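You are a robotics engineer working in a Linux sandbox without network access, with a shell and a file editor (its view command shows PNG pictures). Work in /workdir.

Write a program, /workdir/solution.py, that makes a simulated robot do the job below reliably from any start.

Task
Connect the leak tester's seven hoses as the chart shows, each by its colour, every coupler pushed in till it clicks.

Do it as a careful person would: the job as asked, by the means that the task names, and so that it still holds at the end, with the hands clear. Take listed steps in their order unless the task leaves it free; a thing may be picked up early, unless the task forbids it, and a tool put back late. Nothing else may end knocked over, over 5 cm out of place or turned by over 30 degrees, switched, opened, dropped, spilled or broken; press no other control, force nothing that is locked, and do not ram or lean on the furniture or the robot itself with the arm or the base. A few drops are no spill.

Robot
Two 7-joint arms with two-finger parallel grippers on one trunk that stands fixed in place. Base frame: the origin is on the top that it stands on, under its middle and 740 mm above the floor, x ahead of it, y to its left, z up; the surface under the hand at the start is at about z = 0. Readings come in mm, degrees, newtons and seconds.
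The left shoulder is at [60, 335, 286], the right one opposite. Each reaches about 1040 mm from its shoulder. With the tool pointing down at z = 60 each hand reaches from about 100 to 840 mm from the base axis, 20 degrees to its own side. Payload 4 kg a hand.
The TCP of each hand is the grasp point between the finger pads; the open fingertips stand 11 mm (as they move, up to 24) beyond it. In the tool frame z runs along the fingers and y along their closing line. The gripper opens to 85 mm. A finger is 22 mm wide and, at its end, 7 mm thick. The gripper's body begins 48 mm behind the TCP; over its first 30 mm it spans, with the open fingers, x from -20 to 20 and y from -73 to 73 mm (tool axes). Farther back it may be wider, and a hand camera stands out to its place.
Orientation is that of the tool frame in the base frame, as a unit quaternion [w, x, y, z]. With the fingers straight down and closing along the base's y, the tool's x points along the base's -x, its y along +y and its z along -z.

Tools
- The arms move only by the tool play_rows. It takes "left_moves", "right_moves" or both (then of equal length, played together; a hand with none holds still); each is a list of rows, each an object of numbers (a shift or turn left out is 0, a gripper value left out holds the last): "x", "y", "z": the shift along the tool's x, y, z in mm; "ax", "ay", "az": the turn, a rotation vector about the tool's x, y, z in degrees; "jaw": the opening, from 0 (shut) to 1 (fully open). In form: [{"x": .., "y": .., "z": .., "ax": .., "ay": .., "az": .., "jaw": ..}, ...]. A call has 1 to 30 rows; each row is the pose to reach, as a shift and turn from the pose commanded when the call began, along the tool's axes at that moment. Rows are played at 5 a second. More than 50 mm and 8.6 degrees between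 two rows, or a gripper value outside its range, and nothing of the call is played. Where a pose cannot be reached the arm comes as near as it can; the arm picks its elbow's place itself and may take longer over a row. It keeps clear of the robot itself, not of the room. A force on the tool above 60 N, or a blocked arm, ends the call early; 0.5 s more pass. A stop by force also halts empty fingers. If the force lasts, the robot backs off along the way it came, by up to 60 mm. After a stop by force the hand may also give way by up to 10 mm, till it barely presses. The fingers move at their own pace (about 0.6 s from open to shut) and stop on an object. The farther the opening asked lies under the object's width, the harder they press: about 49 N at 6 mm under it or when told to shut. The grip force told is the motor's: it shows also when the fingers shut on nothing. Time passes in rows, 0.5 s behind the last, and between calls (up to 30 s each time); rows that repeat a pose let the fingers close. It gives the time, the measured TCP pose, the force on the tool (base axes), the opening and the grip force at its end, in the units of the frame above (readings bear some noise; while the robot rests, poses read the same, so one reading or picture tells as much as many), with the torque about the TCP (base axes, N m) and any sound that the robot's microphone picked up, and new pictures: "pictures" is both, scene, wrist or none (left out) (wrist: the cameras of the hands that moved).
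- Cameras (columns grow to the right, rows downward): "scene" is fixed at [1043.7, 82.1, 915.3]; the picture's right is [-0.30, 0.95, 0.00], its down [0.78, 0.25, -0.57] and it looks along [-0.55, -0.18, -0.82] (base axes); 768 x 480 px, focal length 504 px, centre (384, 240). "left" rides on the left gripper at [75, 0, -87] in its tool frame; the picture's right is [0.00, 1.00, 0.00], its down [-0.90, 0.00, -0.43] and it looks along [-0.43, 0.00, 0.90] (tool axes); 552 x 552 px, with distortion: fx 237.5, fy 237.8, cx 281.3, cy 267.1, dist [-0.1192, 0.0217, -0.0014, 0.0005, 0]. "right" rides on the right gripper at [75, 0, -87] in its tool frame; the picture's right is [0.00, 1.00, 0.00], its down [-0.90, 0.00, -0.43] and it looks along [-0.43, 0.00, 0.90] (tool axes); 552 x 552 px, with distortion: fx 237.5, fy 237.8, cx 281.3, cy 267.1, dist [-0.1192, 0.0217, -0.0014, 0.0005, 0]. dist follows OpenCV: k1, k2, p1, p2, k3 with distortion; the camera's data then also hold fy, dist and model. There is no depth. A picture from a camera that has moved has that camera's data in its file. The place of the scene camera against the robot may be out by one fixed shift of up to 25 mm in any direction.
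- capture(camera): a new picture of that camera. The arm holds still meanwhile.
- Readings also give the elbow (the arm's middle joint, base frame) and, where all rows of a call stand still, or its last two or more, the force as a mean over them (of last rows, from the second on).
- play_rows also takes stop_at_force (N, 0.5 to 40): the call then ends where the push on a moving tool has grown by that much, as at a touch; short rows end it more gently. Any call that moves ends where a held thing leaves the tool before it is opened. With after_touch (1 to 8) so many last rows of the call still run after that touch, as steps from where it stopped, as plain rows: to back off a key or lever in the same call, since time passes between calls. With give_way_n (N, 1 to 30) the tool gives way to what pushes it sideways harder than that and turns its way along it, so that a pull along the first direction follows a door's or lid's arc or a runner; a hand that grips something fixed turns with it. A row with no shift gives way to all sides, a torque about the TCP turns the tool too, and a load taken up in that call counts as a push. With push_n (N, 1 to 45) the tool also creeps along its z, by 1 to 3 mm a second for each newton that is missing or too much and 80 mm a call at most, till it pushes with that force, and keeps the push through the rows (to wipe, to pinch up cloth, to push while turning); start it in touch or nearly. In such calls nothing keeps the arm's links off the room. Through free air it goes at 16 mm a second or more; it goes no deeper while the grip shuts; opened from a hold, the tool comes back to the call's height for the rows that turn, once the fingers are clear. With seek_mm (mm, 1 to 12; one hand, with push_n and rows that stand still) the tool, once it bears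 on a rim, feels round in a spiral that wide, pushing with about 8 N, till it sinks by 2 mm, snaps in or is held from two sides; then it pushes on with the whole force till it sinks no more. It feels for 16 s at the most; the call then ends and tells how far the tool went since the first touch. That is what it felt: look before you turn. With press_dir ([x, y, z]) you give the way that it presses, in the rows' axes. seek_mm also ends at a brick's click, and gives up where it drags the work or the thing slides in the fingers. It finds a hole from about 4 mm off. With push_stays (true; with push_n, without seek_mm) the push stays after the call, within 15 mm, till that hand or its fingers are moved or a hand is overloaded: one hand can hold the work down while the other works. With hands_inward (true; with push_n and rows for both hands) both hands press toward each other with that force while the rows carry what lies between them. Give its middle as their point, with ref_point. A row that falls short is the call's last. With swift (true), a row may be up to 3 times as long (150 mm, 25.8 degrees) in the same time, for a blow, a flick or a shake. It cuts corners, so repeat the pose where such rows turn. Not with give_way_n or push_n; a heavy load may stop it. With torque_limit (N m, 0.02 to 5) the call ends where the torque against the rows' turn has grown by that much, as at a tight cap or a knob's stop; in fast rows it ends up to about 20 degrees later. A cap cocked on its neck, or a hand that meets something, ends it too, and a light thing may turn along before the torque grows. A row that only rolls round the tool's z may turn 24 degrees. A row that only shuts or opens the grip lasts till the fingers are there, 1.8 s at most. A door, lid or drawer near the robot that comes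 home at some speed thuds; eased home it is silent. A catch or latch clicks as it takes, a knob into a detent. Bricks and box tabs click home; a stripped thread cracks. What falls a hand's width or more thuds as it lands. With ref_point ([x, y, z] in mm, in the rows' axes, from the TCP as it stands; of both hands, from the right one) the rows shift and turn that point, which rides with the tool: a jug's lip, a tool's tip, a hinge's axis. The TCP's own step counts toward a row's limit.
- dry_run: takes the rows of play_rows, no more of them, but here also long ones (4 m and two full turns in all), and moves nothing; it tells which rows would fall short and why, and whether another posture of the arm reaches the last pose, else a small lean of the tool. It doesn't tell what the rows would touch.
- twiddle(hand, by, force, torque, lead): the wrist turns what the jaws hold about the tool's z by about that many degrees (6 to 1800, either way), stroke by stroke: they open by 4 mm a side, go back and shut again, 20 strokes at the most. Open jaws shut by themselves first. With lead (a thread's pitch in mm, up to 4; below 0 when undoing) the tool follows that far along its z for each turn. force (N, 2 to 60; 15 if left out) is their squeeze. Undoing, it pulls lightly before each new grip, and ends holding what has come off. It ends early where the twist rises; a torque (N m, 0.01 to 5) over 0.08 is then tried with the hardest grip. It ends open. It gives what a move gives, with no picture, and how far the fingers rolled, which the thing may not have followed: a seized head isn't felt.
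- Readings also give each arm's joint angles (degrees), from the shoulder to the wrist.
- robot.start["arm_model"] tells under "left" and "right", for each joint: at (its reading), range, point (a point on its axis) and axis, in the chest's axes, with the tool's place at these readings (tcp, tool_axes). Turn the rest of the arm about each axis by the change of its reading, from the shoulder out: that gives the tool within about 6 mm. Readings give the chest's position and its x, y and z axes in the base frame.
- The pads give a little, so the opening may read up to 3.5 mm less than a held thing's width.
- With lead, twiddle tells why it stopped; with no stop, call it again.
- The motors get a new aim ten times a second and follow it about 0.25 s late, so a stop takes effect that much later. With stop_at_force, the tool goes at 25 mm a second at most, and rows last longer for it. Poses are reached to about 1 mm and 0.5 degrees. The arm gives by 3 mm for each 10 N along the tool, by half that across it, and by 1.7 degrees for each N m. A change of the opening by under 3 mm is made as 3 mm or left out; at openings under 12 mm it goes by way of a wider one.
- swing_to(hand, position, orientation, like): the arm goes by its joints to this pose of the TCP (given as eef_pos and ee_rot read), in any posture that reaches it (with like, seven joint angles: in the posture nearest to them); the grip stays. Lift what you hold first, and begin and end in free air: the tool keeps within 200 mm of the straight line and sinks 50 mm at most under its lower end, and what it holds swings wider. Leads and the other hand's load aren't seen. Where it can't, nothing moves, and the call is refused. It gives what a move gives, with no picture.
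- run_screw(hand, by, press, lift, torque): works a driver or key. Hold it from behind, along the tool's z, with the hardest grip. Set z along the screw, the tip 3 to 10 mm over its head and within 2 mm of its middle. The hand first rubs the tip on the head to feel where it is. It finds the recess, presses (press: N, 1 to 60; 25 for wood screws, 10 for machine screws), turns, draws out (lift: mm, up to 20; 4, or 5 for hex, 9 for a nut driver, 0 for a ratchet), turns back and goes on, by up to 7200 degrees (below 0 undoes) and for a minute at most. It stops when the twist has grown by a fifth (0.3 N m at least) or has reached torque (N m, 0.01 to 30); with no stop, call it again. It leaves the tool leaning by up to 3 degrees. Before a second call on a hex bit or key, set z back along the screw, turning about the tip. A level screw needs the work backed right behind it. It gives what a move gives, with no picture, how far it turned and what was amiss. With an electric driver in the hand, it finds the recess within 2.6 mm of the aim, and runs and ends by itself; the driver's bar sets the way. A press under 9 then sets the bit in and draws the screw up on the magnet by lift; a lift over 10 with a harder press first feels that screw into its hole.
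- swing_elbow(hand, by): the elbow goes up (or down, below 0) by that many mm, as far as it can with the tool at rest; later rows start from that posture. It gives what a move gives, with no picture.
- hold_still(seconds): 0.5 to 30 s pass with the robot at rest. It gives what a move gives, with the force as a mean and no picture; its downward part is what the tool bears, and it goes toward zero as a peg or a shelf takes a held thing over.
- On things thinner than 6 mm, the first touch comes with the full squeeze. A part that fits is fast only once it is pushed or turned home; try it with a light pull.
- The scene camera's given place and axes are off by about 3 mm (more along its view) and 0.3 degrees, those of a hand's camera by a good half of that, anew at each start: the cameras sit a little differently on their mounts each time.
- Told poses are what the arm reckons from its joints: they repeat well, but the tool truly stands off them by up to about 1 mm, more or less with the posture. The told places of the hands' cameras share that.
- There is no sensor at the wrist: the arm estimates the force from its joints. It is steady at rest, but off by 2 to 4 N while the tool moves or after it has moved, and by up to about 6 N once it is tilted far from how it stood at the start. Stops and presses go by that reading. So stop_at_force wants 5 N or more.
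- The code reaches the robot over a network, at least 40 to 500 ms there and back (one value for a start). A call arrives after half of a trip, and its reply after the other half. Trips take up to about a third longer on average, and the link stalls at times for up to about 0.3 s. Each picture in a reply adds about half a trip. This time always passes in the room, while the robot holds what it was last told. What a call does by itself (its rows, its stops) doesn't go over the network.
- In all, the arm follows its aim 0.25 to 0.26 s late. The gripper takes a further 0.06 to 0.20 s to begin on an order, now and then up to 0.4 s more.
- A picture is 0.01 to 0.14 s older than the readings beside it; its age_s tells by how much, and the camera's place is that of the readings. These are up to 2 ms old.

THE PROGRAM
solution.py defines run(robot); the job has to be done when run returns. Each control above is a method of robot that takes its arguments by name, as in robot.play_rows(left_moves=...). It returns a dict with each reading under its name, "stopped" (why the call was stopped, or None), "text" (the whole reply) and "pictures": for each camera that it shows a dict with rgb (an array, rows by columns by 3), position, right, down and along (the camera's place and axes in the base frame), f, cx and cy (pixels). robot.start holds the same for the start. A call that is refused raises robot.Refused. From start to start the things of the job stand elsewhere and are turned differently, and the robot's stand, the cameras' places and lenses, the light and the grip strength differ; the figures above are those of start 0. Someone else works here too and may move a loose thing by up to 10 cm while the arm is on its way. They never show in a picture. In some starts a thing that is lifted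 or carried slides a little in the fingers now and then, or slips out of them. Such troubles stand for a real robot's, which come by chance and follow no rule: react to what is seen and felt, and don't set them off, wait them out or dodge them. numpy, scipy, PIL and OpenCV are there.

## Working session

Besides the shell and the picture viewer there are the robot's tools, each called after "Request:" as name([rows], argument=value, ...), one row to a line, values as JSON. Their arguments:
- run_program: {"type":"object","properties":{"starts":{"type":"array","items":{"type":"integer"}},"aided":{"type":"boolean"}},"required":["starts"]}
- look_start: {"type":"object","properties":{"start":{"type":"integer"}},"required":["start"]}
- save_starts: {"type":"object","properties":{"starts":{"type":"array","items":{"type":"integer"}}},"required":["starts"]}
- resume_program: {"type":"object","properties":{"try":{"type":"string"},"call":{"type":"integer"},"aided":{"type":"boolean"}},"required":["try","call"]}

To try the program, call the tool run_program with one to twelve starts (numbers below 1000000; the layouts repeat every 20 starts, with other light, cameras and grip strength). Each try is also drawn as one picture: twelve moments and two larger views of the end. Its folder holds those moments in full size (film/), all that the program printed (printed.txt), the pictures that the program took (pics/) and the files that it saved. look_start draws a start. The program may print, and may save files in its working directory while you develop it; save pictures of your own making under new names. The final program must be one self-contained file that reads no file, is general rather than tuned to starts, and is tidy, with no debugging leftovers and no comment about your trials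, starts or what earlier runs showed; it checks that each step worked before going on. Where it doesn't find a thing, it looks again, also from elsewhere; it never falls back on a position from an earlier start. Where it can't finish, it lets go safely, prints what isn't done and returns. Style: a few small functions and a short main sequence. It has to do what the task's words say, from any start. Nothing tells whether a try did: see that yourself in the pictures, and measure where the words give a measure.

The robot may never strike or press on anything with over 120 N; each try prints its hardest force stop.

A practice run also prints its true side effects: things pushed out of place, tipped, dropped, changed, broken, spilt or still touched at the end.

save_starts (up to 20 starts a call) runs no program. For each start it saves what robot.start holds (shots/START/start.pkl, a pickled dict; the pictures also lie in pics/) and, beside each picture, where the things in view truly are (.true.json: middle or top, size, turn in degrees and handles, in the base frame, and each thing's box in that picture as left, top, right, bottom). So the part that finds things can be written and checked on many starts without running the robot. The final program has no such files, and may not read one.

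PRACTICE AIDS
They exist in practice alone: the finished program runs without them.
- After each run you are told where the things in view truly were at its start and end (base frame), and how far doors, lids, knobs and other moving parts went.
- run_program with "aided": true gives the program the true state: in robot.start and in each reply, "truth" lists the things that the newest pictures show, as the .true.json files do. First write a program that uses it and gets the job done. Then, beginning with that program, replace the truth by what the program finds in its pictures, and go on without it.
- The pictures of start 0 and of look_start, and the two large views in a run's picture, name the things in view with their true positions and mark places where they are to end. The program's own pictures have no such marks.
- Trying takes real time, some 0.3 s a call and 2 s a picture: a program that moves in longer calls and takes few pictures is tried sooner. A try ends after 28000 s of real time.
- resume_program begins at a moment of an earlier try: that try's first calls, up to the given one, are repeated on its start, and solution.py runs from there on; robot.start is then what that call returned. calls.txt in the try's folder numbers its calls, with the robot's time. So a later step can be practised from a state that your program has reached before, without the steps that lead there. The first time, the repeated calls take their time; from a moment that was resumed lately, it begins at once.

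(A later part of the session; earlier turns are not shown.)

```bash
cd /workdir; ls runs; ls runs/010_start0 | head -50; cat runs/010_start0/notes.txt | cut -c1-170 | head -230
```

```text
002_start1
003_start10
004_start10
005_start10
006_start0
006_start10
006_start4
007_start10
008_start0
008_start11
008_start3
009_start1
010_start0
010_start1
010_start4
calls.txt
cap004.pkl
cap007.pkl
cap011.pkl
cap015.pkl
cap045.pkl
cap048.pkl
cap052.pkl
cap056.pkl
cap069.pkl
cap072.pkl
cap076.pkl
cap080.pkl
cap093.pkl
cap096.pkl
cap100.pkl
cap104.pkl
cap132.pkl
cap135.pkl
cap139.pkl
cap143.pkl
cap171.pkl
cap174.pkl
cap178.pkl
cap182.pkl
cap195.pkl
cap198.pkl
cap202.pkl
cap205.pkl
cap209.pkl
cap213.pkl
cap226.pkl
cap229.pkl
cap233.pkl
cap237.pkl
cap261.pkl
cap264.pkl
cap270.pkl
cap273.pkl
cap277.pkl
cap281.pkl
cap309.pkl
cap312.pkl
cap316.pkl
cap322.pkl
cap328.pkl
cap331.pkl
cap335.pkl
cap339.pkl
cap348.pkl
[4]   loose black [ 63.3 274.9   8. ] 7 5 [0.0, 0.04, -2.22]
  loose green [ 66. 357.   8.] 2 6 [0.02, 0.12, -2.07]
  loose green [ 64.5 409.    8. ] 2 8 [0.4, 0.04, -2.85]
  loose orange [116. 467.   8.] 32 7 [0.85, 0.0, -2.97]
  loose orange [ 87.9 511.3   8. ] 33 10 [0.2, 0.0, -4.71]
  loose yellow [ 98.3 585.3   8. ] 22 9 [1.07, 0.0, -3.71]
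  loose yellow [ 88.2 630.8   8. ] 27 12 [0.19, 0.0, -5.93]
  loose red [ 92.  741.6   8. ] -6 13 [0.73, 0.01, -5.84]
  loose red [ 96.6 696.2   8. ] -12 11 [1.05, 0.0, -4.85]
== chosen yellow 12 13.0
plan True left [5.1 inf] [-0. -0.  0.]
[7] hover [(([-2.1, -0.2]), 0, 0.6), (([ -4.6, -45.8]), -5, 0.51)]
grip 0.0 0.0 0.0 0.0
[11] [15] held 2.5 3.25 -1.75 0.87 15.2
port [-4.3  2.8] 1.18
before 0 0 [-0.3  0.3] [-0.8 -0.8 -0.9]
push 12 1.2 [-0.2  0.7] [10.2  1.4 -3.1] False
before 0 3 [0.5 3. ] [-0.8 -1.3 -0.4]
push 12 1.5 [-0.1  2.2] [ 7.7  1.  -4.1] False
before 0 -3 [ 0.1 -2.5] [-0.3 -2.   0.3]
push 12 -1.9 [-0.6 -1.6] [13.4  1.6 -3. ] False
before 2.5 0 [ 3.  -1.3] [-0.1  0.7 -1.3]
push 12 2.3 [0.  0.7] [10.3 -1.3 -1.4] False
push 28 4.0 [-0.3  1.6] [26.6  2.  -7.7] False
push 45 4.1 [-0.5  2.4] [35.2 -1.7 -9. ] False
before -2.5 0 [0.3 0.6] [-11.2  -0.6   3. ]
push 12 1.8 [-0.4  2.1] [11.1  3.8 -3.2] False
the coupler did not click in
lay down 70.0 660.0 30.0 2.3
[45]   loose green [ 70. 354.   8.] 2 6 [0.0, 0.12, -2.15]
  loose green [ 69.  406.5   8. ] 2 8 [0.47, 0.06, -2.46]
  loose orange [120.4 464.3   8. ] 32 7 [0.83, 0.0, -2.93]
  loose orange [ 92.2 508.4   8. ] 32 10 [0.0, 0.0, -5.07]
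  loose yellow [102.4 614.6   8. ] 40 9 [1.09, 0.0, -1.93]
  loose yellow [ 66.6 667.9   8. ] 39 12 [0.1, 0.0, -4.45]
  loose red [ 92.8 744.1   8. ] -41 13 [1.08, 0.0, -5.28]
  loose red [ 67.1 713.    8. ] -21 11 [0.82, 0.0, -5.49]
== chosen red 11 63.2
plan True left [5.7 inf] [-0.  4.  0.]
[48] hover [(([14. , 37.6]), -19, 0.81), (([ 0.8, -0.2]), 2, 0.8)]
grip 0.0 0.0 0.0 0.0
[52] [56] held 2.75 2.5 -0.5 0.93 15.2
port [-0.6  0.5] 0.98
before 0 0 [-0.1 -0. ] [-0.2 -0.1 -0.6]
push 12 3.1 [-0.4  1. ] [ 8.3  0.4 -2.3] False
push 28 3.7 [-1.   1.9] [26.5  3.2 -8.9] False
push 45 4.2 [-0.9  3. ] [30.8 -1.1 -9.2] False
before 0 3 [-0.1 -0.8] [-22.1  -5.5   3.8]
push 12 9.4 [-0.5  1. ] [15.3  1.  -8.9] True
[69]   loose green [ 70.5 353.    8. ] 1 6 [0.0, 0.13, -1.95]
  loose green [ 69.5 405.    8. ] 2 8 [0.51, 0.05, -2.45]
  loose orange [121.1 463.    8. ] 30 7 [0.85, 0.0, -2.9]
  loose orange [ 92.7 507.6   8. ] 33 10 [0.0, 0.0, -5.08]
  loose yellow [ 94.4 644.6   8. ] -11 12 [0.0, 0.02, -4.18]
  loose red [ 67.4 728.2   8. ] -36 13 [0.0, 0.0, -7.28]
== chosen red 13 92.7
plan True left [5.8 inf] [0. 4. 5.]
[72] hover [(([ 1., -0.]), 0, 0.79), (([125.5, -84.3]), -28, 0.35)]
grip 0.0 0.0 0.0 0.0
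[76] [80] held 2.75 2.5 0.0 0.94 15.6
port [0. 0.] 1.12
before 0 0 [0.1 0.1] [-0.8 -1.5 -1.1]
push 12 2.8 [-0.3 -0. ] [ 8.8  1.7 -3.8] False
push 28 5.1 [-1.   1.1] [24.5  5.8 -8.6] False
push 45 5.5 [-0.9  2.1] [32.5  1.5 -7.9] False
before 0 3 [ 0.2 -0.6] [-21.9  -7.3   1.6]
push 12 10.3 [-0.5  0.9] [15.5  2.6 -8.5] True
[93]   loose black [ 66.5 217.5   8. ] 0 4 [0.04, 0.03, -1.74]
  loose black [ 68. 270.   8.] 0 5 [0.01, 0.01, -2.62]
  loose green [ 69.  407.5   8. ] 2 8 [0.43, 0.0, -3.21]
  loose green [ 70. 355.   8.] 2 6 [0.01, 0.0, -3.53]
  loose orange [120.4 465.8   8. ] 32 7 [0.83, 0.0, -3.0]
  loose orange [ 92.8 510.    8. ] 33 10 [0.02, 0.0, -5.02]
  loose yellow [103.3 604.1   8. ] 48 12 [0.0, 0.05, -3.48]
== chosen orange 10 123.1
plan True left [2.5 3.7] [ 0. -0.  5.]
[96] hover [(([ -2.8, -53.3]), 0, 0.79), (([-2. , -0.6]), 0, 0.7)]
grip 0.0 0.0 0.0 0.0
  truth err [0.7 2.2 0. ] 2 tilt 91 z 8.0
[100] [104] held 2.5 3.0 -1.75 0.91 15.6
port [1.1 0. ] 0.99
before 0 0 [0.2 0.2] [ 0.5  0.4 -0.4]
push 12 1.0 [-0.5 -0. ] [11.5 -0.5 -4.4] False
before 0 3 [0.8 2.5] [-1.1 -0.4 -0.4]
push 12 -2.2 [-0.2  4.4] [12.8  0.4 -3.8] False
before 0 -3 [-0.  -3.1] [ 0.3 -0.4 -1.5]
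push 12 1.4 [-0.6 -2. ] [ 9.5 -0.1 -2.3] False
before 2.5 0 [3.5 0.1] [ 0.2 -1.9 -0.6]
push 12 -2.1 [2.  1.1] [12.   0.4 -2.5] False
before -2.5 0 [-2.4  0.7] [-0.4 -0.6 -1.1]
push 12 -2.0 [-2.6  0.9] [11.9 -0.2 -3.2] False
the coupler did not click in
lay down 70.0 550.0 0.0 1.2
[132]   loose black [ 66.5 269.    8. ] 0 5 [0.01, 0.1, -1.49]
  loose black [ 66.  217.5   8. ] 2 4 [0.05, 0.14, -0.4]
  loose green [ 69. 354.   8.] 2 6 [0.01, 0.02, -3.23]
  loose green [ 67.5 406.5   8. ] 3 8 [0.96, 0.05, -1.6]
  loose orange [ 70. 553.   8.] 0 10 [0.02, 0.0, -3.48]
  loose orange [101.5 445.9   8. ] 36 7 [0.83, 0.0, -0.79]
  loose yellow [102.3 604.4   8. ] 50 9 [0.08, 0.12, -2.49]
  loose yellow [ 82. 646.   8.] 0 12 [0.02, 0.13, -2.81]
== chosen orange 10 167.4
plan True left [2.2 3.9] [ 0. -0.  5.]
[135] hover [(([  31.1, -107.3]), 36, 0.77), (([-0.3,  0. ]), 0, 0.76)]
grip 0.0 0.0 0.0 0.0
  truth err [ 0.2  2.9 -1. ] -1 tilt 91 z 9.0
[139] [143] held 3.25 3.0 -1.25 0.97 15.6
port [-0.2  0.1] 0.96
before 0 0 [0.6 0.4] [ 0.3 -0.7  0. ]
push 12 1.4 [-0.6 -0.1] [ 9.8 -0.6 -2.9] False
before 0 3 [0.2 2.7] [ 0.1  0.1 -1. ]
push 12 -2.5 [0.1 4.2] [11.2  1.5 -2.5] False
before 0 -3 [ 0.  -3.3] [-0.5 -0.4 -0.4]
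push 12 2.0 [-0.5 -2. ] [ 9.5  0.3 -3.8] False
before 2.5 0 [-0.  -3.3] [-9.2 -5.1 -0.7]
push 12 -2.3 [3.  1.6] [11.2  0.6 -3.1] False
before -2.5 0 [-2.6 -0.7] [ 0.  -0.4 -0.4]
push 12 -2.2 [-2.9  0.8] [11.5  1.7 -5. ] False
the coupler did not click in
lay down 90.0 510.0 0.0 0.9
[171]   loose black [ 67.5 269.    8. ] 0 5 [0.01, 0.09, -1.64]
  loose black [ 66. 217.   8.] 0 4 [0.05, 0.15, -0.29]
  loose green [ 70. 354.   8.] 2 6 [0.01, 0.03, -3.17]
  loose green [ 68.5 406.5   8. ] 3 8 [0.98, 0.2, 0.34]
  loose orange [ 90.5 513.    8. ] 2 10 [0.02, 0.0, -1.08]
  loose orange [100.1 436.2   8. ] 20 7 [0.83, 0.01, 1.44]
  loose yellow [102.6 604.1   8. ] 50 9 [0.59, 0.11, -1.52]
  loose yellow [ 82.  641.6   8. ] 3 12 [0.02, 0.27, -1.09]
== chosen green 6 209.4
plan True left [1.5 4. ] [ 0. -0. 10.]
[174] hover [(([-1.1, 54. ]), 0, 0.74), (([-1.4,  1. ]), 0, 0.72)]
grip 0.0 0.0 0.0 0.26
  truth err [-0.4  2.2 -1. ] 0 tilt 91 z 9.0
[178] [182] held 2.75 3.25 -0.5 0.97 15.2
port [ 2.6 -1. ] 1.15
before 0 0 [-0.2  1. ] [ 1.1 -0.3 -0.4]
push 12 4.2 [ 0.5 -0.3] [ 8.5 -0.8 -5.2] False
push 28 7.8 [0.6 0.7] [ 22.9  -0.1 -11.2] False
push 45 9.4 [0.3 1.4] [26.7  0.8 -7.5] False
before 0 3 [ 0.2 -1. ] [-21.9  -0.6   1.5]
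push 12 8.3 [0.1 1.2] [14.7 -1.2 -9.9] True
[195]   loose black [ 65.  269.5   8. ] 2 5 [0.01, 0.34, 1.46]
  loose black [ 64. 218.   8.] 0 4 [0.04, 0.13, -0.58]
  loose green [ 57.7 407.8   8. ] -21 8 [0.99, 0.11, -0.74]
  loose orange [ 88. 514.   8.] 2 10 [0.02, 0.0, -1.1]
  loose orange [ 97.3 437.1   8. ] 20 7 [0.43, 0.0, 0.49]
  loose yellow [ 99.2 604.9   8. ] 51 9 [0.56, 0.1, -1.73]
  loose yellow [ 79.5 642.5   8. ] 3 12 [0.02, 0.27, -1.13]
== chosen yellow 9 239.6
plan True left [5.9 inf] [-0. -4.  0.]
[198] hover [(([14.4, 39.6]), -48, 0.65), (([19.7, 33. ]), -50, 0.34)]
the yellow coupler is no longer where it was
[202]   loose blue [161.5  55.    8. ] 1 0 [0.04, 0.06, 0.21]
  loose white [90.3 50.2  8. ] -14 1 [1.1, 0.18, 3.89]
  loose white [102.1  99.7   8. ] -15 3 [0.04, 0.08, 0.02]
  loose black [ 63. 218.   8.] -1 4 [0.04, 0.0, -2.1]
  loose black [ 64.5 270.5   8. ] -1 5 [0.01, 0.0, -2.68]
  loose green [ 57.7 408.8   8. ] -21 8 [1.0, 0.04, -1.64]
  loose orange [ 88.  515.5   8. ] 1 10 [0.02, 0.02, -0.86]
  loose orange [ 96.9 438.5   8. ] 20 7 [0.4, 0.0, 0.44]
  loose yellow [100.1 606.8   8. ] 48 9 [0.52, 0.12, 0.45]
  loose yellow [ 80. 643.   8.] 10 12 [0.03, 0.43, 2.74]
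== chosen black 5 248.8
plan True left [1.1 3.7] [ 0. -0. 10.]
[205] hover [(([ -0.1, -52.5]), -2, 0.7), (([-0.5, -0. ]), -2, 0.68)]
grip 0.0 0.0 0.0 0.03
  truth err [1.9 3.  0. ] -1 tilt 91 z 8.0
[209] [213] held 2.75 2.75 -0.75 0.93 15.2
port [-0.6  0.2] 1.13
before 0 0 [0.1 0.4] [-0.1 -1.   0.3]
push 12 2.5 [-0.5  0.2] [ 7.9 -1.4 -3.6] False
push 28 6.4 [-0.3  1.5] [22.7 -1.  -6.9] False
push 45 6.8 [-0.4  2.2] [26.3  0.6 -4.5] False
before 0 3 [-0.3  2.8] [ 1.3 -0.1  0.6]
push 12 1.2 [0.1 2.6] [11.1 -1.3 -4.8] True
[226]   loose blue [162.6  55.4   8. ] 0 0 [0.04, 0.05, 0.11]
  loose white [91.6 50.4  8. ] -14 1 [1.1, 0.18, 3.84]
  loose white [102.7 100.    8. ] -15 3 [0.05, 0.08, 0.06]
  loose black [ 50.3 215.7   8. ] 13 4 [0.0, 0.0, -2.16]
  loose green [ 58.1 408.6   8. ] -23 8 [1.0, 0.03, -1.74]
  loose orange [ 97.8 438.8   8. ] 20 7 [0.41, 0.0, 0.43]
  loose orange [ 89.  515.5   8. ] 0 10 [0.02, 0.03, -0.78]
  loose yellow [100.1 606.8   8. ] 50 9 [0.52, 0.11, 0.31]
  loose yellow [ 81.  642.9   8. ] 10 12 [0.03, 0.44, 2.95]
== chosen black 4 276.6
plan True left [1.4 3.6] [ 0. -0. 10.]
[229] hover [(([-1.7,  1. ]), -3, 0.71)]
grip 0.0 0.0 0.0 0.0
  truth err [2.3 2.1 0. ] -1 tilt 91 z 8.0
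[233] [237] held 2.5 2.75 -0.75 0.82 15.2
port [0.4 0. ] 1.19
before 0 0 [-0.2  0.6] [-0.   0.3 -0.2]
push 12 1.9 [-0.1 -0.3] [ 9.6 -0.9 -3.2] False
before 0 3 [0.2 2.8] [-0.2 -1.2 -0.2]
push 12 -4.1 [-0.   2.9] [13.2 -2.  -4.2] False
before 0 -3 [ 0.5 -3.9] [-0.1 -0.8 -0.8]
push 12 1.8 [-0.  -1.5] [ 9.7 -1.4 -1.9] False
before 2.5 0 [-0.1 -2.2] [-9.  -3.8 -0.7]
push 12 1.8 [-0.  -1.2] [11.3 -5.2 -6.3] False
before -2.5 0 [-0.1 -2.4] [-8.3  2.  -1.1]
push 12 2.1 [-0.2 -1. ] [11.   1.6 -5.7] False
push 28 7.6 [-0.3 -0.2] [20.9  1.4 -7.3] True
[261]   loose blue [162.   55.5   8. ] 1 0 [0.04, 0.05, 0.15]
  loose white [90.5 50.3  8. ] -14 1 [1.1, 0.17, 3.73]
  loose white [102.2 100.2   8. ] -14 3 [0.0, 0.09, 0.09]
  loose green [ 57.7 408.8   8. ] -21 8 [1.0, 0.04, -1.6]
  loose orange [ 88.  515.5   8. ] 0 10 [0.02, 0.02, -0.84]
  loose orange [ 97.3 438.7   8. ] 18 7 [0.4, 0.0, 0.42]
  loose yellow [ 99.7 607.1   8. ] 50 9 [0.52, 0.11, 0.31]
  loose yellow [ 80. 643.   8.] 10 12 [0.03, 0.43, 2.82]
== chosen green 8 315.8
plan True left [1.6 4.4] [ 0. -0. 10.]
[264] hover [(([ 1.5, -0.1]), 0, 0.73)]
grip 0.0 -2.0 0.0 0.72
  truth err [0.9 3.1 0. ] 1 tilt 90 z 8.0
something is in the way beside the green coupler
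[270]   loose green [ 57.7 407.8   8. ] -23 8 [0.99, 0.11, 1.19]
  loose orange [ 88.5 513.5   8. ] 0 10 [0.02, 0.0, -1.09]
  loose orange [ 95.8 437.2   8. ] 13 7 [0.43, 0.0, 0.49]
  loose yellow [ 99.2 604.9   8. ] 51 9 [0.58, 0.1, 0.28]
  loose yellow [ 79.5 642.5   8. ] 3 12 [0.02, 0.28, 1.03]
== chosen orange 10 328.2
plan True left [2.4 3.8] [ 0. -0.  5.]
[273] hover [(([  7.4, -77. ]), 12, 0.78), (([-0.5,  0.5]), 2, 0.77)]
grip 0.0 0.0 0.0 0.0
  truth err [0.6 2.7 0. ] 0 tilt 92 z 8.0
[277] [281] held 3.0 3.0 -1.5 0.97 15.2
port [-2.9  0.4] 0.99
before 0 0 [0.3 0.9] [ 1.1 -0.8 -0.2]
push 12 0.1 [-0.5 -0. ] [ 9.9 -0.1 -4.2] False
```

```bash
cd /workdir; cat lib.py caps.py dev.py mont.py; ls runs/010_start0/film
```

```text
import pickle,time,types,glob,sys
exec(''.join(open(f'/workdir/src/{n}.py').read() for n in ('a_base','b_see','c_arm','d_job')))
np.set_printoptions(precision=1,suppress=True,linewidth=170)
from dev import load,save,pic
def true_frames(truth):
    out=[]
    for t in truth or []:
        if 'coupler' in t['name']:
            f=pose(t['centre'])@turn(Z,t['yaw']-90)@shift(X,11)
            out.append((t['name'].split()[0],f,t.get('tilt')))
    return out
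def yaw(f): return np.degrees(np.arctan2(f[1,0],f[0,0]))
# usage: caps.py run cols scale crop|- idx...
import sys,pickle,cv2,numpy as np
run,cols,scale,crop=sys.argv[1],int(sys.argv[2]),float(sys.argv[3]),sys.argv[4]
ims=[]
for k in sys.argv[5:]:
    r=run
    if ':' in k: r,k=k.split(':')
    im=pickle.load(open('/workdir/runs/%s/cap%03d.pkl'%(r,int(k)),'rb'))['pic']['rgb'][...,::-1]
    if crop=='h': im=im[270:430,236:326]
    elif crop!='-': a=list(map(int,crop.split(',')));im=im[a[1]:a[3],a[0]:a[2]]
    im=cv2.resize(im,None,fx=scale,fy=scale,interpolation=cv2.INTER_AREA if scale<1 else cv2.INTER_CUBIC)
    cv2.putText(im,k,(3,14),0,.5,(255,0,255),1);ims.append(im)
while len(ims)%cols: ims.append(ims[0]*0)
cv2.imwrite('/workdir/v/a.png',np.vstack([np.hstack(ims[i:i+cols]) for i in range(0,len(ims),cols)]))
import pickle, json, numpy as np, cv2
def load(i): return pickle.load(open(f'/workdir/shots/{i}/start.pkl','rb'))
def ray(cam,u,v):
    p=np.array([[[u,v]]],float)
    K=np.array([[cam['f'],0,cam['cx']],[0,cam.get('fy',cam['f']),cam['cy']],[0,0,1]])
    d=np.array(cam.get('dist',np.zeros(5)),float)
    x,y=cv2.undistortPointsIter(p,K,d,None,None,(3,50,1e-9))[0,0]
    return x*np.array(cam['right'])+y*np.array(cam['down'])+np.array(cam['along'])
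def onz(cam,u,v,z):
    r=ray(cam,u,v);p=np.array(cam['position']);return p+r*(z-p[2])/r[2]
def onplane(cam,u,v,p0,n):
    r=ray(cam,u,v);p=np.array(cam['position']);return p+r*((p0-p)@n)/(r@n)
def project(cam,P):
    P=np.asarray(P,float)-np.array(cam['position'])
    z=P@np.array(cam['along']);x=P@np.array(cam['right'])/z;y=P@np.array(cam['down'])/z
    k1,k2,p1,p2,k3=cam.get('dist',np.zeros(5));r=x*x+y*y;g=1+r*(k1+r*(k2+r*k3))
    return np.stack([cam['cx']+cam['f']*(x*g+2*p1*x*y+p2*(r+2*x*x)),cam['cy']+cam.get('fy',cam['f'])*(y*g+p1*(r+2*y*y)+2*p2*x*y)],-1)
def rect(cam,o,eu,ev,us,vs):
    P=o+us[None,:,None]*eu+vs[:,None,None]*ev
    m=project(cam,P).astype(np.float32)
    return cv2.remap(cam['rgb'],m[...,0],m[...,1],cv2.INTER_CUBIC)
def pic(path):
    c=json.load(open(path+'.json'));c={k:(np.array(v) if isinstance(v,list) else v) for k,v in c.items()}
    c['rgb']=cv2.imread(path+'.png')[...,::-1].copy();return c
def save(name,im): cv2.imwrite('/workdir/v/'+name+'.png',im[...,::-1])
def tri(obs):
    A=np.zeros((3,3));b=np.zeros(3)
    for cam,u,v in obs:
        r=ray(cam,u,v);r/=np.linalg.norm(r);M=np.eye(3)-np.outer(r,r);A+=M;b+=M@np.array(cam['position'])
    return np.linalg.solve(A,b)
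np.set_printoptions(precision=1,suppress=True,linewidth=170)
import cv2,numpy as np,glob,sys
def mont(files,cols,out='v/a.png',scale=1.0,crop=None):
    ims=[]
    for f in files:
        im=cv2.imread(f)
        if crop: im=im[crop[1]:crop[3],crop[0]:crop[2]]
        im=cv2.resize(im,None,fx=scale,fy=scale,interpolation=cv2.INTER_AREA if scale<1 else cv2.INTER_CUBIC)
        cv2.putText(im,f.split('/')[-1][:-4],(3,14),0,.5,(255,0,255),1);ims.append(im)
    H=max(i.shape[0] for i in ims);W=max(i.shape[1] for i in ims)
    ims=[cv2.copyMakeBorder(i,0,H-i.shape[0],0,W-i.shape[1],0) for i in ims]
    while len(ims)%cols: ims.append(ims[0]*0)
    cv2.imwrite(out,np.vstack([np.hstack(ims[i:i+cols]) for i in range(0,len(ims),cols)]))
if __name__=='__main__':
    mont(sys.argv[3:],int(sys.argv[1]),scale=float(sys.argv[2]))
00_0s.png
01_25s.png
02_58s.png
03_82s.png
04_104s.png
05_150s.png
06_186s.png
07_257s.png
08_318s.png
09_397s.png
10_546s.png
11_578s.png
```

```bash
cd /workdir; sed -n '50,92p' runs/010_start0/log.txt | cut -c1-230; sed -n '180,225p' runs/010_start0/log.txt | cut -c1-230
```

```text
50 play_ l 71.0 [ 67.6 711.2  25.8] [10 63 -3 55  6 60 50] [ 0.  -0.4  1.4] 30.0  []
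51 play_ l 72.2 [ 67.6 711.2  25.6] [10 63 -3 55  6 60 50] [ 0.  -0.6  1.3] 15.6  []
52 captu l 72.2 [ 67.6 711.2  25.6] [10 63 -3 55  6 60 50] [ 0.  -0.6  1.3] 15.6  
53 play_ l 73.9 [ 67.6 711.4 106.7] [10 58 -4 51  6 69 51] [-0.1 -0.7 -1.2] 15.6  []
54 swing l 76.1 [ 59.5 601.2 102.5] [20 50  0 68  4 61 23] [-0.3 -0.   0.7] 15.2  []
55 swing l 77.1 [ 58.9 600.8  67. ] [18 52 -4 70  8 56 20] [-0.6 -0.7 -0.5] 15.2  []
56 captu l 77.1 [ 58.9 600.8  67. ] [18 52 -4 70  8 56 20] [-0.6 -0.7 -0.5] 15.2  
57 swing l 78.3 [ 42.3 600.6  67.6] [16 50 -6 74 10 54 19] [-0.2 -0.1 -0.6] 15.2  []
58 play_ l 79.5 [ 37.4 600.5  68.1] [16 50 -6 76 10 53 19] [ 3.5 -0.3 -1.2] 15.6  []
59 play_ l 80.7 [ 34.  600.3  68.6] [16 49 -6 78 10 52 19] [ 8.3  0.4 -2.3] 15.6  []
60 play_ l 81.8 [ 32.8 599.7  69.5] [15 48 -7 80 10 48 20] [26.5  3.2 -8.9] 15.2  []
61 play_ l 83.0 [ 31.7 599.7  70.6] [14 46 -7 83 10 45 20] [30.8 -1.1 -9.2] 15.2  []
62 play_ l 84.2 [ 28.1 600.6  67.1] [16 50 -6 75 10 55 19] [25.6  2.8 -5.3] 15.2  ['heard: snap']
63 swing l 85.1 [ 28.2 600.8  66.8] [16 50 -6 75 10 56 19] [-22.1  -5.5   3.8] 15.2  []
64 play_ l 86.3 [ 28.  600.6  67.4] [16 50 -6 76 10 54 19] [-11.6  -3.8   0.9] 15.2  []
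65 play_ l 87.4 [ 27.7 600.3  68.6] [15 48 -6 79 10 50 20] [15.3  1.  -8.9] 15.2  []
66 play_ l 89.0 [ 27.7 600.3  68.6] [15 48 -6 79 10 50 19] [-0.5 -0.6  0. ] 29.6  []
67 play_ l 90.4 [ 18.9 594.6 150.5] [15 42 -7 76 10 62 20] [-0.5 -0.8 -0.6] 29.6  []
68 swing l 92.7 [ 94.9 636.8 180.1] [17 54 -1 43  1 82 28] [-0.5 -1.3 -0.1] 29.6  []
69 captu l 92.7 [ 94.9 636.8 180.1] [17 54 -1 43  1 82 28] [-0.5 -1.3 -0.1] 29.6  
70 swing l 96.2 [ 70.8 717.3 106.7] [13 60  0 46  7 73 66] [-0.8 -1.4 -0.7] 29.6  []
71 play_ l 97.0 [ 70.8 717.4 106.9] [13 60  0 46  7 73 66] [-0.9 -1.5 -0.6] 29.6  []
72 captu l 97.0 [ 70.8 717.4 106.9] [13 60  0 46  7 73 66] [-0.9 -1.5 -0.6] 29.6  
73 swing l 98.4 [ 70.7 719.9  81.4] [13 61  0 47  7 70 66] [-1.8 -0.5  1.1] 29.6  []
74 play_ l 101.3 [ 68.4 725.4  26.1] [12 65  0 49  8 64 66] [-0.2 -0.5 -0.5] 29.6  []
75 play_ l 102.7 [ 68.6 725.6  27.6] [12 65  0 49  8 64 66] [-0.4 -0.4 -0.4] 15.2  []
76 captu l 102.7 [ 68.6 725.6  27.6] [12 65  0 49  8 64 66] [-0.4 -0.4 -0.4] 15.2  
77 play_ l 104.4 [ 68.3 725.6 106.6] [12 60 -1 45  7 73 67] [-0.1 -0.6 -1.6] 15.2  []
78 swing l 107.0 [ 60.8 710.9 104.4] [13 62  0 42  6 78 31] [ 0.1 -1.2 -0.1] 15.6  []
79 swing l 108.0 [ 60.5 711.   69.6] [12 63 -2 45  9 74 29] [ 0.6 -1.  -0.9] 15.6  []
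80 captu l 108.0 [ 60.5 711.   69.6] [12 63 -2 45  9 74 29] [ 0.6 -1.  -0.9] 15.6  
81 swing l 109.3 [ 44.4 710.7  69.7] [ 9 61 -8 50 14 71 27] [-0.8 -1.5 -1.1] 15.6  []
82 play_ l 110.5 [ 38.4 710.3  69.4] [ 9 60 -8 53 14 70 27] [ 3.8  0.  -2.3] 15.6  []
83 play_ l 111.7 [ 35.4 710.3  69.6] [ 8 59 -8 54 14 68 27] [ 8.8  1.7 -3.8] 15.6  []
84 play_ l 112.8 [ 32.6 709.4  70.7] [ 8 58 -8 58 14 65 28] [24.5  5.8 -8.6] 15.6  []
85 play_ l 114.0 [ 31.6 709.3  71.7] [ 7 56 -9 62 14 61 28] [32.5  1.5 -7.9] 15.6  []
86 play_ l 115.2 [ 28.7 710.7  69.1] [ 9 61 -8 51 14 73 28] [24.4  4.8 -6.6] 15.2  ['heard: snap']
87 swing l 116.1 [ 28.9 711.1  68.9] [ 9 61 -7 50 14 74 27] [-21.9  -7.3   1.6] 15.2  []
88 play_ l 117.3 [ 28.7 710.8  69.6] [ 9 60 -8 52 14 72 27] [-10.5  -4.4  -0.9] 15.2  []
89 play_ l 118.4 [ 28.  710.   70.5] [ 8 58 -8 56 14 67 28] [15.5  2.6 -8.5] 15.2  []
90 play_ l 119.8 [ 28.2 710.2  70.7] [ 8 58 -8 56 14 67 28] [ 1.1 -1.2 -0.7] 30.0  []
91 play_ l 121.2 [ 27.4 704.7 151.9] [ 9 54 -8 50 13 78 29] [ 0.8 -0.6 -0.5] 30.0  []
92 swing l 123.1 [ 95.  445.4 180.1] [34 44  0 65  0 71 11] [-0.2  0.4 -0.7] 30.0  []
180 swing l 222.2 [ 62.1 329.9 103.7] [45 50  0 68  0 72  0] [-0.9  0.8  0. ] 15.2  []
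181 swing l 223.2 [ 62.  330.5  67.5] [44 53 -2 70  2 68 -1] [-0.4 -0.1  0. ] 15.2  []
182 captu l 223.2 [ 62.  330.5  67.5] [44 53 -2 70  2 68 -1] [-0.4 -0.1  0. ] 15.2  
183 swing l 224.6 [ 45.4 329.8  69.1] [44 51 -2 74  2 66 -1] [ 1.1 -0.3 -0.4] 15.2  []
184 play_ l 225.7 [ 38.8 330.3  67.5] [44 50 -2 76  2 64 -1] [ 2.7  0.2 -2.9] 15.2  []
185 play_ l 226.9 [ 35.4 330.5  67.8] [44 49 -2 78  2 62 -1] [ 8.5 -0.8 -5.2] 15.2  []
186 play_ l 228.1 [ 31.3 330.6  68.9] [44 48 -2 81  2 59 -1] [ 22.9  -0.1 -11.2] 15.2  []
187 play_ l 229.2 [ 29.1 330.4  69.7] [44 46 -2 84  2 56 -1] [26.7  0.8 -7.5] 15.2  []
188 play_ l 230.6 [ 29.  330.1  67. ] [44 50 -2 75  2 66 -1] [18.9 -1.1 -5.5] 15.2  ['heard: snap']
189 swing l 231.5 [ 30.9 330.2  67. ] [44 51 -2 75  2 67 -1] [-21.9  -0.6   1.5] 15.2  []
190 play_ l 232.7 [ 31.9 330.1  68. ] [44 50 -2 76  2 65 -1] [-9.7 -0.6 -3.5] 15.2  []
191 play_ l 233.8 [ 31.1 330.1  69.4] [44 48 -2 80  2 61 -1] [14.7 -1.2 -9.9] 15.2  []
192 play_ l 235.4 [ 31.2 330.   69.4] [44 48 -2 79  2 61 -1] [ 0.3 -0.8  0.3] 30.0  []
193 play_ l 236.9 [ 37.6 330.1 150.1] [44 44 -3 71  2 75 -1] [-0.4 -0.4 -1.7] 30.0  []
194 swing l 239.6 [ 95.1 556.2 180.4] [24 49  0 54  0 77 21] [ 1.3 -0.9 -0.3] 30.0  []
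195 captu l 239.6 [ 95.1 556.2 180.4] [24 49  0 54  0 77 21] [ 1.3 -0.9 -0.3] 30.0  
196 swing l 243.2 [ 93.9 609.2 106. ] [ 18  54   0  57  -4  67 -22] [ 0.4 -0.8  0.1] 30.0  []
197 play_ l 244.0 [ 94.1 608.8 106.1] [ 18  54   0  57  -4  67 -22] [ 0.3 -0.8  0.2] 30.0  []
198 captu l 244.0 [ 94.1 608.8 106.1] [ 18  54   0  57  -4  67 -22] [ 0.3 -0.8  0.2] 30.0  
199 play_ l 245.3 [ 94.1 608.8 106.1] [ 18  54   0  57  -4  67 -22] [ 0.4 -1.   0.2] 30.0  []
200 play_ l 246.7 [ 89.6 611.7 185.9] [ 18  50   0  51  -4  77 -22] [-0.1 -0.2 -1.3] 30.0  []
201 swing l 248.8 [ 94.8 364.8 180.4] [41 43 -1 67  1 70  3] [ 0.1 -0.9  0.4] 30.0  []
202 captu l 248.8 [ 94.8 364.8 180.4] [41 43 -1 67  1 70  3] [ 0.1 -0.9  0.4] 30.0  
203 swing l 251.6 [ 82.  270.4 105.9] [51 53  0 61 -1 76 -4] [ 0.6 -0.5  0.8] 30.0  []
204 play_ l 253.1 [ 82.1 270.1 104.6] [51 53  0 61 -1 76 -4] [ 0.9 -0.4  0.3] 30.0  []
205 captu l 253.1 [ 82.1 270.1 104.6] [51 53  0 61 -1 76 -4] [ 0.9 -0.4  0.3] 30.0  
206 swing l 254.5 [ 77.2 269.6  80.8] [51 54  0 64  0 72 -2] [ 0.2 -1.3 -0.2] 30.0  []
207 play_ l 257.2 [ 67.1 270.7  26.2] [51 57  0 68  0 64 -2] [ 0.5 -0.9  0.6] 30.0  []
208 play_ l 258.2 [ 67.1 270.7  26.1] [51 57  0 69  0 64 -2] [ 0.3 -1.   0.6] 15.2  []
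209 captu l 258.2 [ 67.1 270.7  26.1] [51 57  0 69  0 64 -2] [ 0.3 -1.   0.6] 15.2  
210 play_ l 259.9 [ 67. 270. 106.] [51 51 -1 65  0 74 -3] [ 0.9 -0.3 -0.7] 15.2  []
211 swing l 260.8 [ 62.5 278.5 102.9] [50 50  0 67 -1 72 -4] [ 0.4 -1.2 -0.9] 15.2  []
212 swing l 261.8 [ 62.1 277.8  67.8] [50 53  0 69 -1 68 -4] [-0.1 -0.1  0.3] 15.2  []
213 captu l 261.8 [ 62.1 277.8  67.8] [50 53  0 69 -1 68 -4] [-0.1 -0.1  0.3] 15.2  
214 swing l 263.1 [ 45.1 278.2  68.5] [50 51  0 74 -1 65 -4] [-0.1 -1.   0.3] 15.2  []
215 play_ l 264.3 [ 40.5 277.8  67.9] [50 50  0 76 -1 64 -4] [ 4.5 -0.4 -2.5] 15.2  []
216 play_ l 265.5 [ 37.2 277.5  68.4] [50 49  0 77 -1 62 -4] [ 7.9 -1.4 -3.6] 15.2  []
217 play_ l 266.6 [ 32.8 277.8  69.7] [50 48  0 80 -1 60 -5] [22.7 -1.  -6.9] 15.2  []
218 play_ l 267.8 [ 31.8 277.7  70.5] [50 46  0 83  0 56 -5] [26.3  0.6 -4.5] 15.2  []
219 play_ l 269.0 [ 31.  277.9  67.8] [50 50  0 75 -1 66 -5] [24.1 -1.6 -4.4] 15.2  ['heard: snap']
220 swing l 269.9 [ 44.4 277.7  70.9] [50 51  0 73 -1 66 -5] [ 1.3 -0.1  0.6] 15.2  ['heard: pop']
221 play_ l 271.1 [ 41.4 278.1  70.9] [51 50  1 75 -2 64 -4] [ 7.4  0.1 -2.9] 15.2  []
222 play_ l 272.2 [ 38.6 278.1  70.7] [51 49  1 76 -2 63 -4] [11.1 -1.3 -4.8] 15.2  []
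223 play_ l 273.8 [ 38.7 278.   70.7] [51 49  1 76 -2 63 -4] [ 1.4 -1.4 -0.5] 30.0  []
224 play_ l 275.2 [ 47.3 277.8 149.9] [50 46  1 68 -2 76 -4] [ 0.6 -0.3  0.9] 30.0  []
225 swing l 276.6 [ 95.2 365.6 180. ] [42 43  1 67 -1 70  4] [-0.8 -0.5 -0.8] 30.0  []
```

```bash
cd /workdir; cat runs/010_start0/notes.txt | cut -c1-170 | sed -n '231,420p' | grep -v loose
```

```text
before 0 3 [0.9 3.4] [-0.2 -1.2 -0.7]
push 12 -3.0 [-0.1  3.8] [11.9  0.9 -3.8] False
before 0 -3 [ 0.7 -2.4] [ 0.4 -1.3 -0.5]
push 12 0.3 [-0.3 -1.6] [10.4 -1.1 -1.8] False
before 2.5 0 [3.9 0. ] [-0.4  0.3 -0.7]
push 12 -2.9 [2.2 0.9] [12.7  1.5 -4.2] False
before -2.5 0 [-2.   0.6] [-1.3 -0.4  0.3]
push 12 -2.9 [-2.7  1.1] [12.6  0.1 -4.2] False
the coupler did not click in
lay down 90.0 550.0 0.0 1.1
== chosen yellow 9 371.1
plan True left [6.1 inf] [-0. -4.  0.]
[312] hover [(([12.7, 39. ]), -50, 0.64), (([19.5, 31.7]), -48, 0.32)]
the yellow coupler is no longer where it was
== chosen blue 0 380.3
plan True right [inf 4.9] [ 0. -0. 10.]
[322] hover [(([ 1.6, -5.2]), -8, 0.79), (([ -6.2, -55.2]), -8, 0.78)]
grip 0.0 -2.0 0.0 2.71
  truth err [ 4.2 -1.7  0. ] 1 tilt 91 z 8.0
something is in the way beside the blue coupler
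== chosen white 3 408.6
plan True right [7.5 2.3] [ 0.  0. 15.]
[331] hover [(([  3.8, -52.2]), 3, 0.75), (([ 2.4, -2.2]), 1, 0.7)]
grip 0.0 0.0 0.0 0.0
  truth err [ 5.5 -1.7  0. ] 0 tilt 91 z 8.0
[335] [339] held -1.75 -2.25 -0.75 0.89 15.2
port [11.8  0.4] 1.0
before 0 0 [0.2 0.2] [-0.1 -0.4  0.5]
push 12 7.2 [ 0.1 -0.2] [ 8.8 -1.1  0.6] False
push 28 9.9 [-0.3  0.6] [24.1 -5.8  1. ] False
push 45 16.0 [-0.3 -0.2] [37.5 -9.1 -1.8] True
== chosen green 8 435.0
plan True right [3.6 2.3] [ 0.  0. 15.]
[351] hover [(([ 1. , -1.5]), 0, 0.69)]
grip 0.0 0.0 0.0 0.41
  truth err [ 5.7 -2.5  0. ] -1 tilt 90 z 8.0
something is in the way beside the green coupler
== chosen yellow 12 446.5
plan True left [6.5 inf] [ 0. -4.  5.]
[362] hover [(([13.6, 45.6]), -48, 0.6), (([20.6, 38.5]), -46, 0.34)]
the yellow coupler is no longer where it was
== chosen white 1 462.3
plan True right [4.7 3.9] [ 0.  0. 15.]
[371] hover [(([ 0.8, -2.4]), 0, 0.68)]
grip 0.0 2.0 0.0 0.53
  truth err [ 1.  -2.1 -2. ] -1 tilt 79 z 10.0
something is in the way beside the white coupler
== chosen orange 10 486.2
plan True right [5.6 2.7] [ 0. -0. 10.]
[380] hover [(([-0.6,  1.9]), -2, 0.78), (([  12.5, -104.6]), 28, 0.75)]
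grip 0.0 0.0 0.0 0.0
  truth err [ 4.7 -2.2 -1. ] -2 tilt 91 z 9.0
[384] [388] held -2.5 -2.25 -1.25 0.91 15.2
port [-2.4  0.1] 1.03
before 0 0 [0.3 0.5] [0.4 1.  0.2]
push 12 4.8 [-0.8  0.3] [9.4 0.3 0.4] False
push 28 7.8 [-1.4  0.8] [20.8 -0.3  1.6] False
push 45 9.7 [-1.3  1.8] [ 0.1  0.8 -0.6] False
before 0 3 [ 0.  -1.2] [-13.4   1.5  -3.6]
push 12 9.1 [-0.8  0.2] [ 9.8  1.1 -3.4] False
push 28 9.2 [-1.3  1. ] [23.  -0.3 -3. ] False
push 45 9.8 [-1.1  2. ] [ 0.4  1.1 -0.6] False
before 0 -3 [ 0.2 -1.4] [-13.   -1.1   0.9]
push 12 9.1 [-0.3 -0.6] [ 9.9 -2.1  3. ] False
push 28 9.1 [-0.6 -0.3] [24.1 -2.9  4.1] False
push 45 9.8 [-0.8 -1.1] [ 0.7 -0.1 -0.2] False
before 2.5 0 [-0.2 -2.9] [-13.8  -4.3  -1.2]
push 12 9.5 [-0.7 -2. ] [ 9.2 -2.3 -1.1] False
push 28 9.7 [-1.1 -1.2] [22.4 -4.6  0.8] False
push 45 9.6 [-0.7  0.4] [ 0.3 -0.4  0.5] False
before -2.5 0 [-0.5 -2.2] [-14.2   4.9  -3.9]
push 12 9.4 [-1.5 -1.3] [ 8.8  6.2 -3.1] False
push 28 9.4 [-1.6 -0.4] [23.5  3.6 -1.7] False
push 45 9.5 [-1.6  0.9] [ 0.6 -0.4  0.2] False
the coupler did not click in
lay down 90.0 510.0 0.0 1.0
the right arm was stopped: stopped (right hand): the held thing left the tool; the commanded pose is now the measured one
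== chosen green 8 545.9
plan True right [4.4 3.1] [ 0.  0. 15.]
[427] hover [(([ 0.8, -1.2]), 0, 0.7), (([5.2, 5.6]), -99, 0.42)]
grip 0.0 -2.0 0.0 1.72
  truth err [ 5.4 -2.1  0. ] -1 tilt 90 z 8.0
something is in the way beside the green coupler
== chosen blue 2 562.8
plan True right [inf 2.5] [ 0.  0. 15.]
[439] hover [(([  8.5, -60.4]), 8, 0.74), (([-3.7,  0.5]), 3, 0.38)]
the blue coupler is no longer where it was
not connected: {'blue': [0, 2], 'white': [1], 'green': [8], 'orange': [7, 10], 'yellow': [9, 12]}
```

```bash
cd /workdir; grep -l seek runs/*/calls.txt; grep -h seek runs/*/calls.txt | cut -c1-250 | head; sed -n '389,398p' runs/010_start0/log.txt | cut -c1-330; sed -n '264,268p;322,327p;351,356p' runs/010_start0/log.txt | cut -c1-250; python caps.py 010_start0 3 1.0 80,20,480,400 264 351 322 371 198 439
```

```text
389 swing r 501.3 [ 45.8 550.2  68.5] [ 36  68   5  36 -15  79 -76] [0.4 1.  0.2] 15.2  []
390 play_ r 502.4 [ 37.8 549.8  68. ] [ 36  67   5  36 -15  78 -77] [-0.2  0.2  0.1] 15.2  []
391 play_ r 503.6 [ 35.2 549.1  68.3] [ 37  67   5  37 -14  78 -78] [9.4 0.3 0.4] 15.2  []
392 play_ r 504.9 [ 31.9 548.6  68.9] [ 38  66   6  38 -14  77 -78] [20.8 -0.3  1.6] 15.2  []
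393 play_ r 506.6 [ 29.5 548.6  69.9] [ 39  66   7  39 -13  76 -80] [ 0.1  0.8 -0.6] 15.2 stopped in row 3 (right hand): the arm was blocked; the commanded pose ['stops so far: 1']
394 play_ r 507.9 [ 31.2 550.3  66.6] [ 36  68   4  36 -15  79 -76] [-13.1  -0.5  -0.9] 15.2  ['stops so far: 1']
395 swing r 508.7 [ 31.1 550.   66.8] [ 36  68   4  36 -15  79 -76] [-13.4   1.5  -3.6] 15.2  ['stops so far: 1']
396 play_ r 509.9 [ 31.  549.8  67.3] [ 37  67   5  36 -15  78 -77] [-6.1  1.4 -3.9] 15.2  ['stops so far: 1']
397 play_ r 511.1 [ 30.8 549.1  68.2] [ 38  67   6  38 -14  78 -78] [ 9.8  1.1 -3.4] 15.2  ['stops so far: 1']
398 play_ r 512.2 [ 30.3 548.6  69.1] [ 38  66   6  38 -14  77 -79] [23.  -0.3 -3. ] 15.2  ['stops so far: 1']
264 captu l 319.3 [ 73.1 402.3 104.8] [40 51 -1 65  6 73 24] [ 0.6 -0.2  0.4] 30.0  
265 swing l 320.7 [ 69.6 401.5  80.4] [38 53 -4 67  8 69 22] [-1.1 -0.6  0.8] 30.0  []
266 play_ l 323.7 [ 65.2 402.4  33.1] [38 55 -4 71  8 62 21] [ 1.9 -4.   9. ] 30.4  []
267 play_ l 324.4 [ 64.1 404.6  32.1] [38 55 -4 71  9 62 21] [ 0.6 -1.8  8.5] 30.8  []
268 play_ l 326.0 [ 76.4 399.1 111.8] [39 51 -4 65  8 73 22] [-0.4 -0.3 -0.2] 30.0  []
322 captu r 398.5 [182.1  58.7 105.3] [ -6  21   2 127  -9  41 -24] [0.8 0.4 0.9] 30.4  
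323 swing r 400.1 [180.3  49.3  79.6] [ -7  24   2 131 -13  34 -26] [0.6 0.6 0.3] 30.4  []
324 play_ r 403.1 [170.5  49.9  29.1] [ -8  33   0 134 -16  22 -24] [-0.4  1.4  8.2] 30.8  []
325 play_ r 403.8 [170.5  49.9  29.1] [ -8  33   0 134 -16  22 -24] [-0.4  1.5  8.1] 30.8  []
326 play_ r 405.2 [184.3  49.4 108.1] [ -6  20   4 128 -11  40 -28] [-0.5  0.2  0.4] 30.4  []
327 swing r 408.6 [ 95.3 364.8 179.8] [ 33  34   2  84  -1  62 -76] [ 0.4 -0.2  0.6] 30.4  []
351 captu r 438.4 [ 75.5 392.3 104.2] [ 25  42   0  87 -19  52 -81] [-2.1  0.3 -0.1] 30.0  
352 swing r 439.8 [ 70.2 393.1  80. ] [ 26  44   0  88 -20  49 -80] [-0.4 -0.5  0.7] 30.0  []
353 play_ r 442.7 [ 57.9 398.3  30.2] [ 27  49  -1  90 -22  42 -79] [ 0.3 -2.1  8.7] 30.0  []
354 play_ r 443.5 [ 57.9 398.4  30.3] [ 27  49  -1  90 -22  42 -79] [ 0.3 -2.   8.5] 30.0  []
355 play_ r 444.8 [ 77.  388.8 107.6] [ 25  41   1  88 -20  52 -80] [-1.  -0.7  0.7] 30.0  []
356 swing r 446.5 [ 94.7 509.5 172.8] [ 32  43  -1  69  -3  53 -76] [-0.6  0.1  0.4] 30.0  []
```

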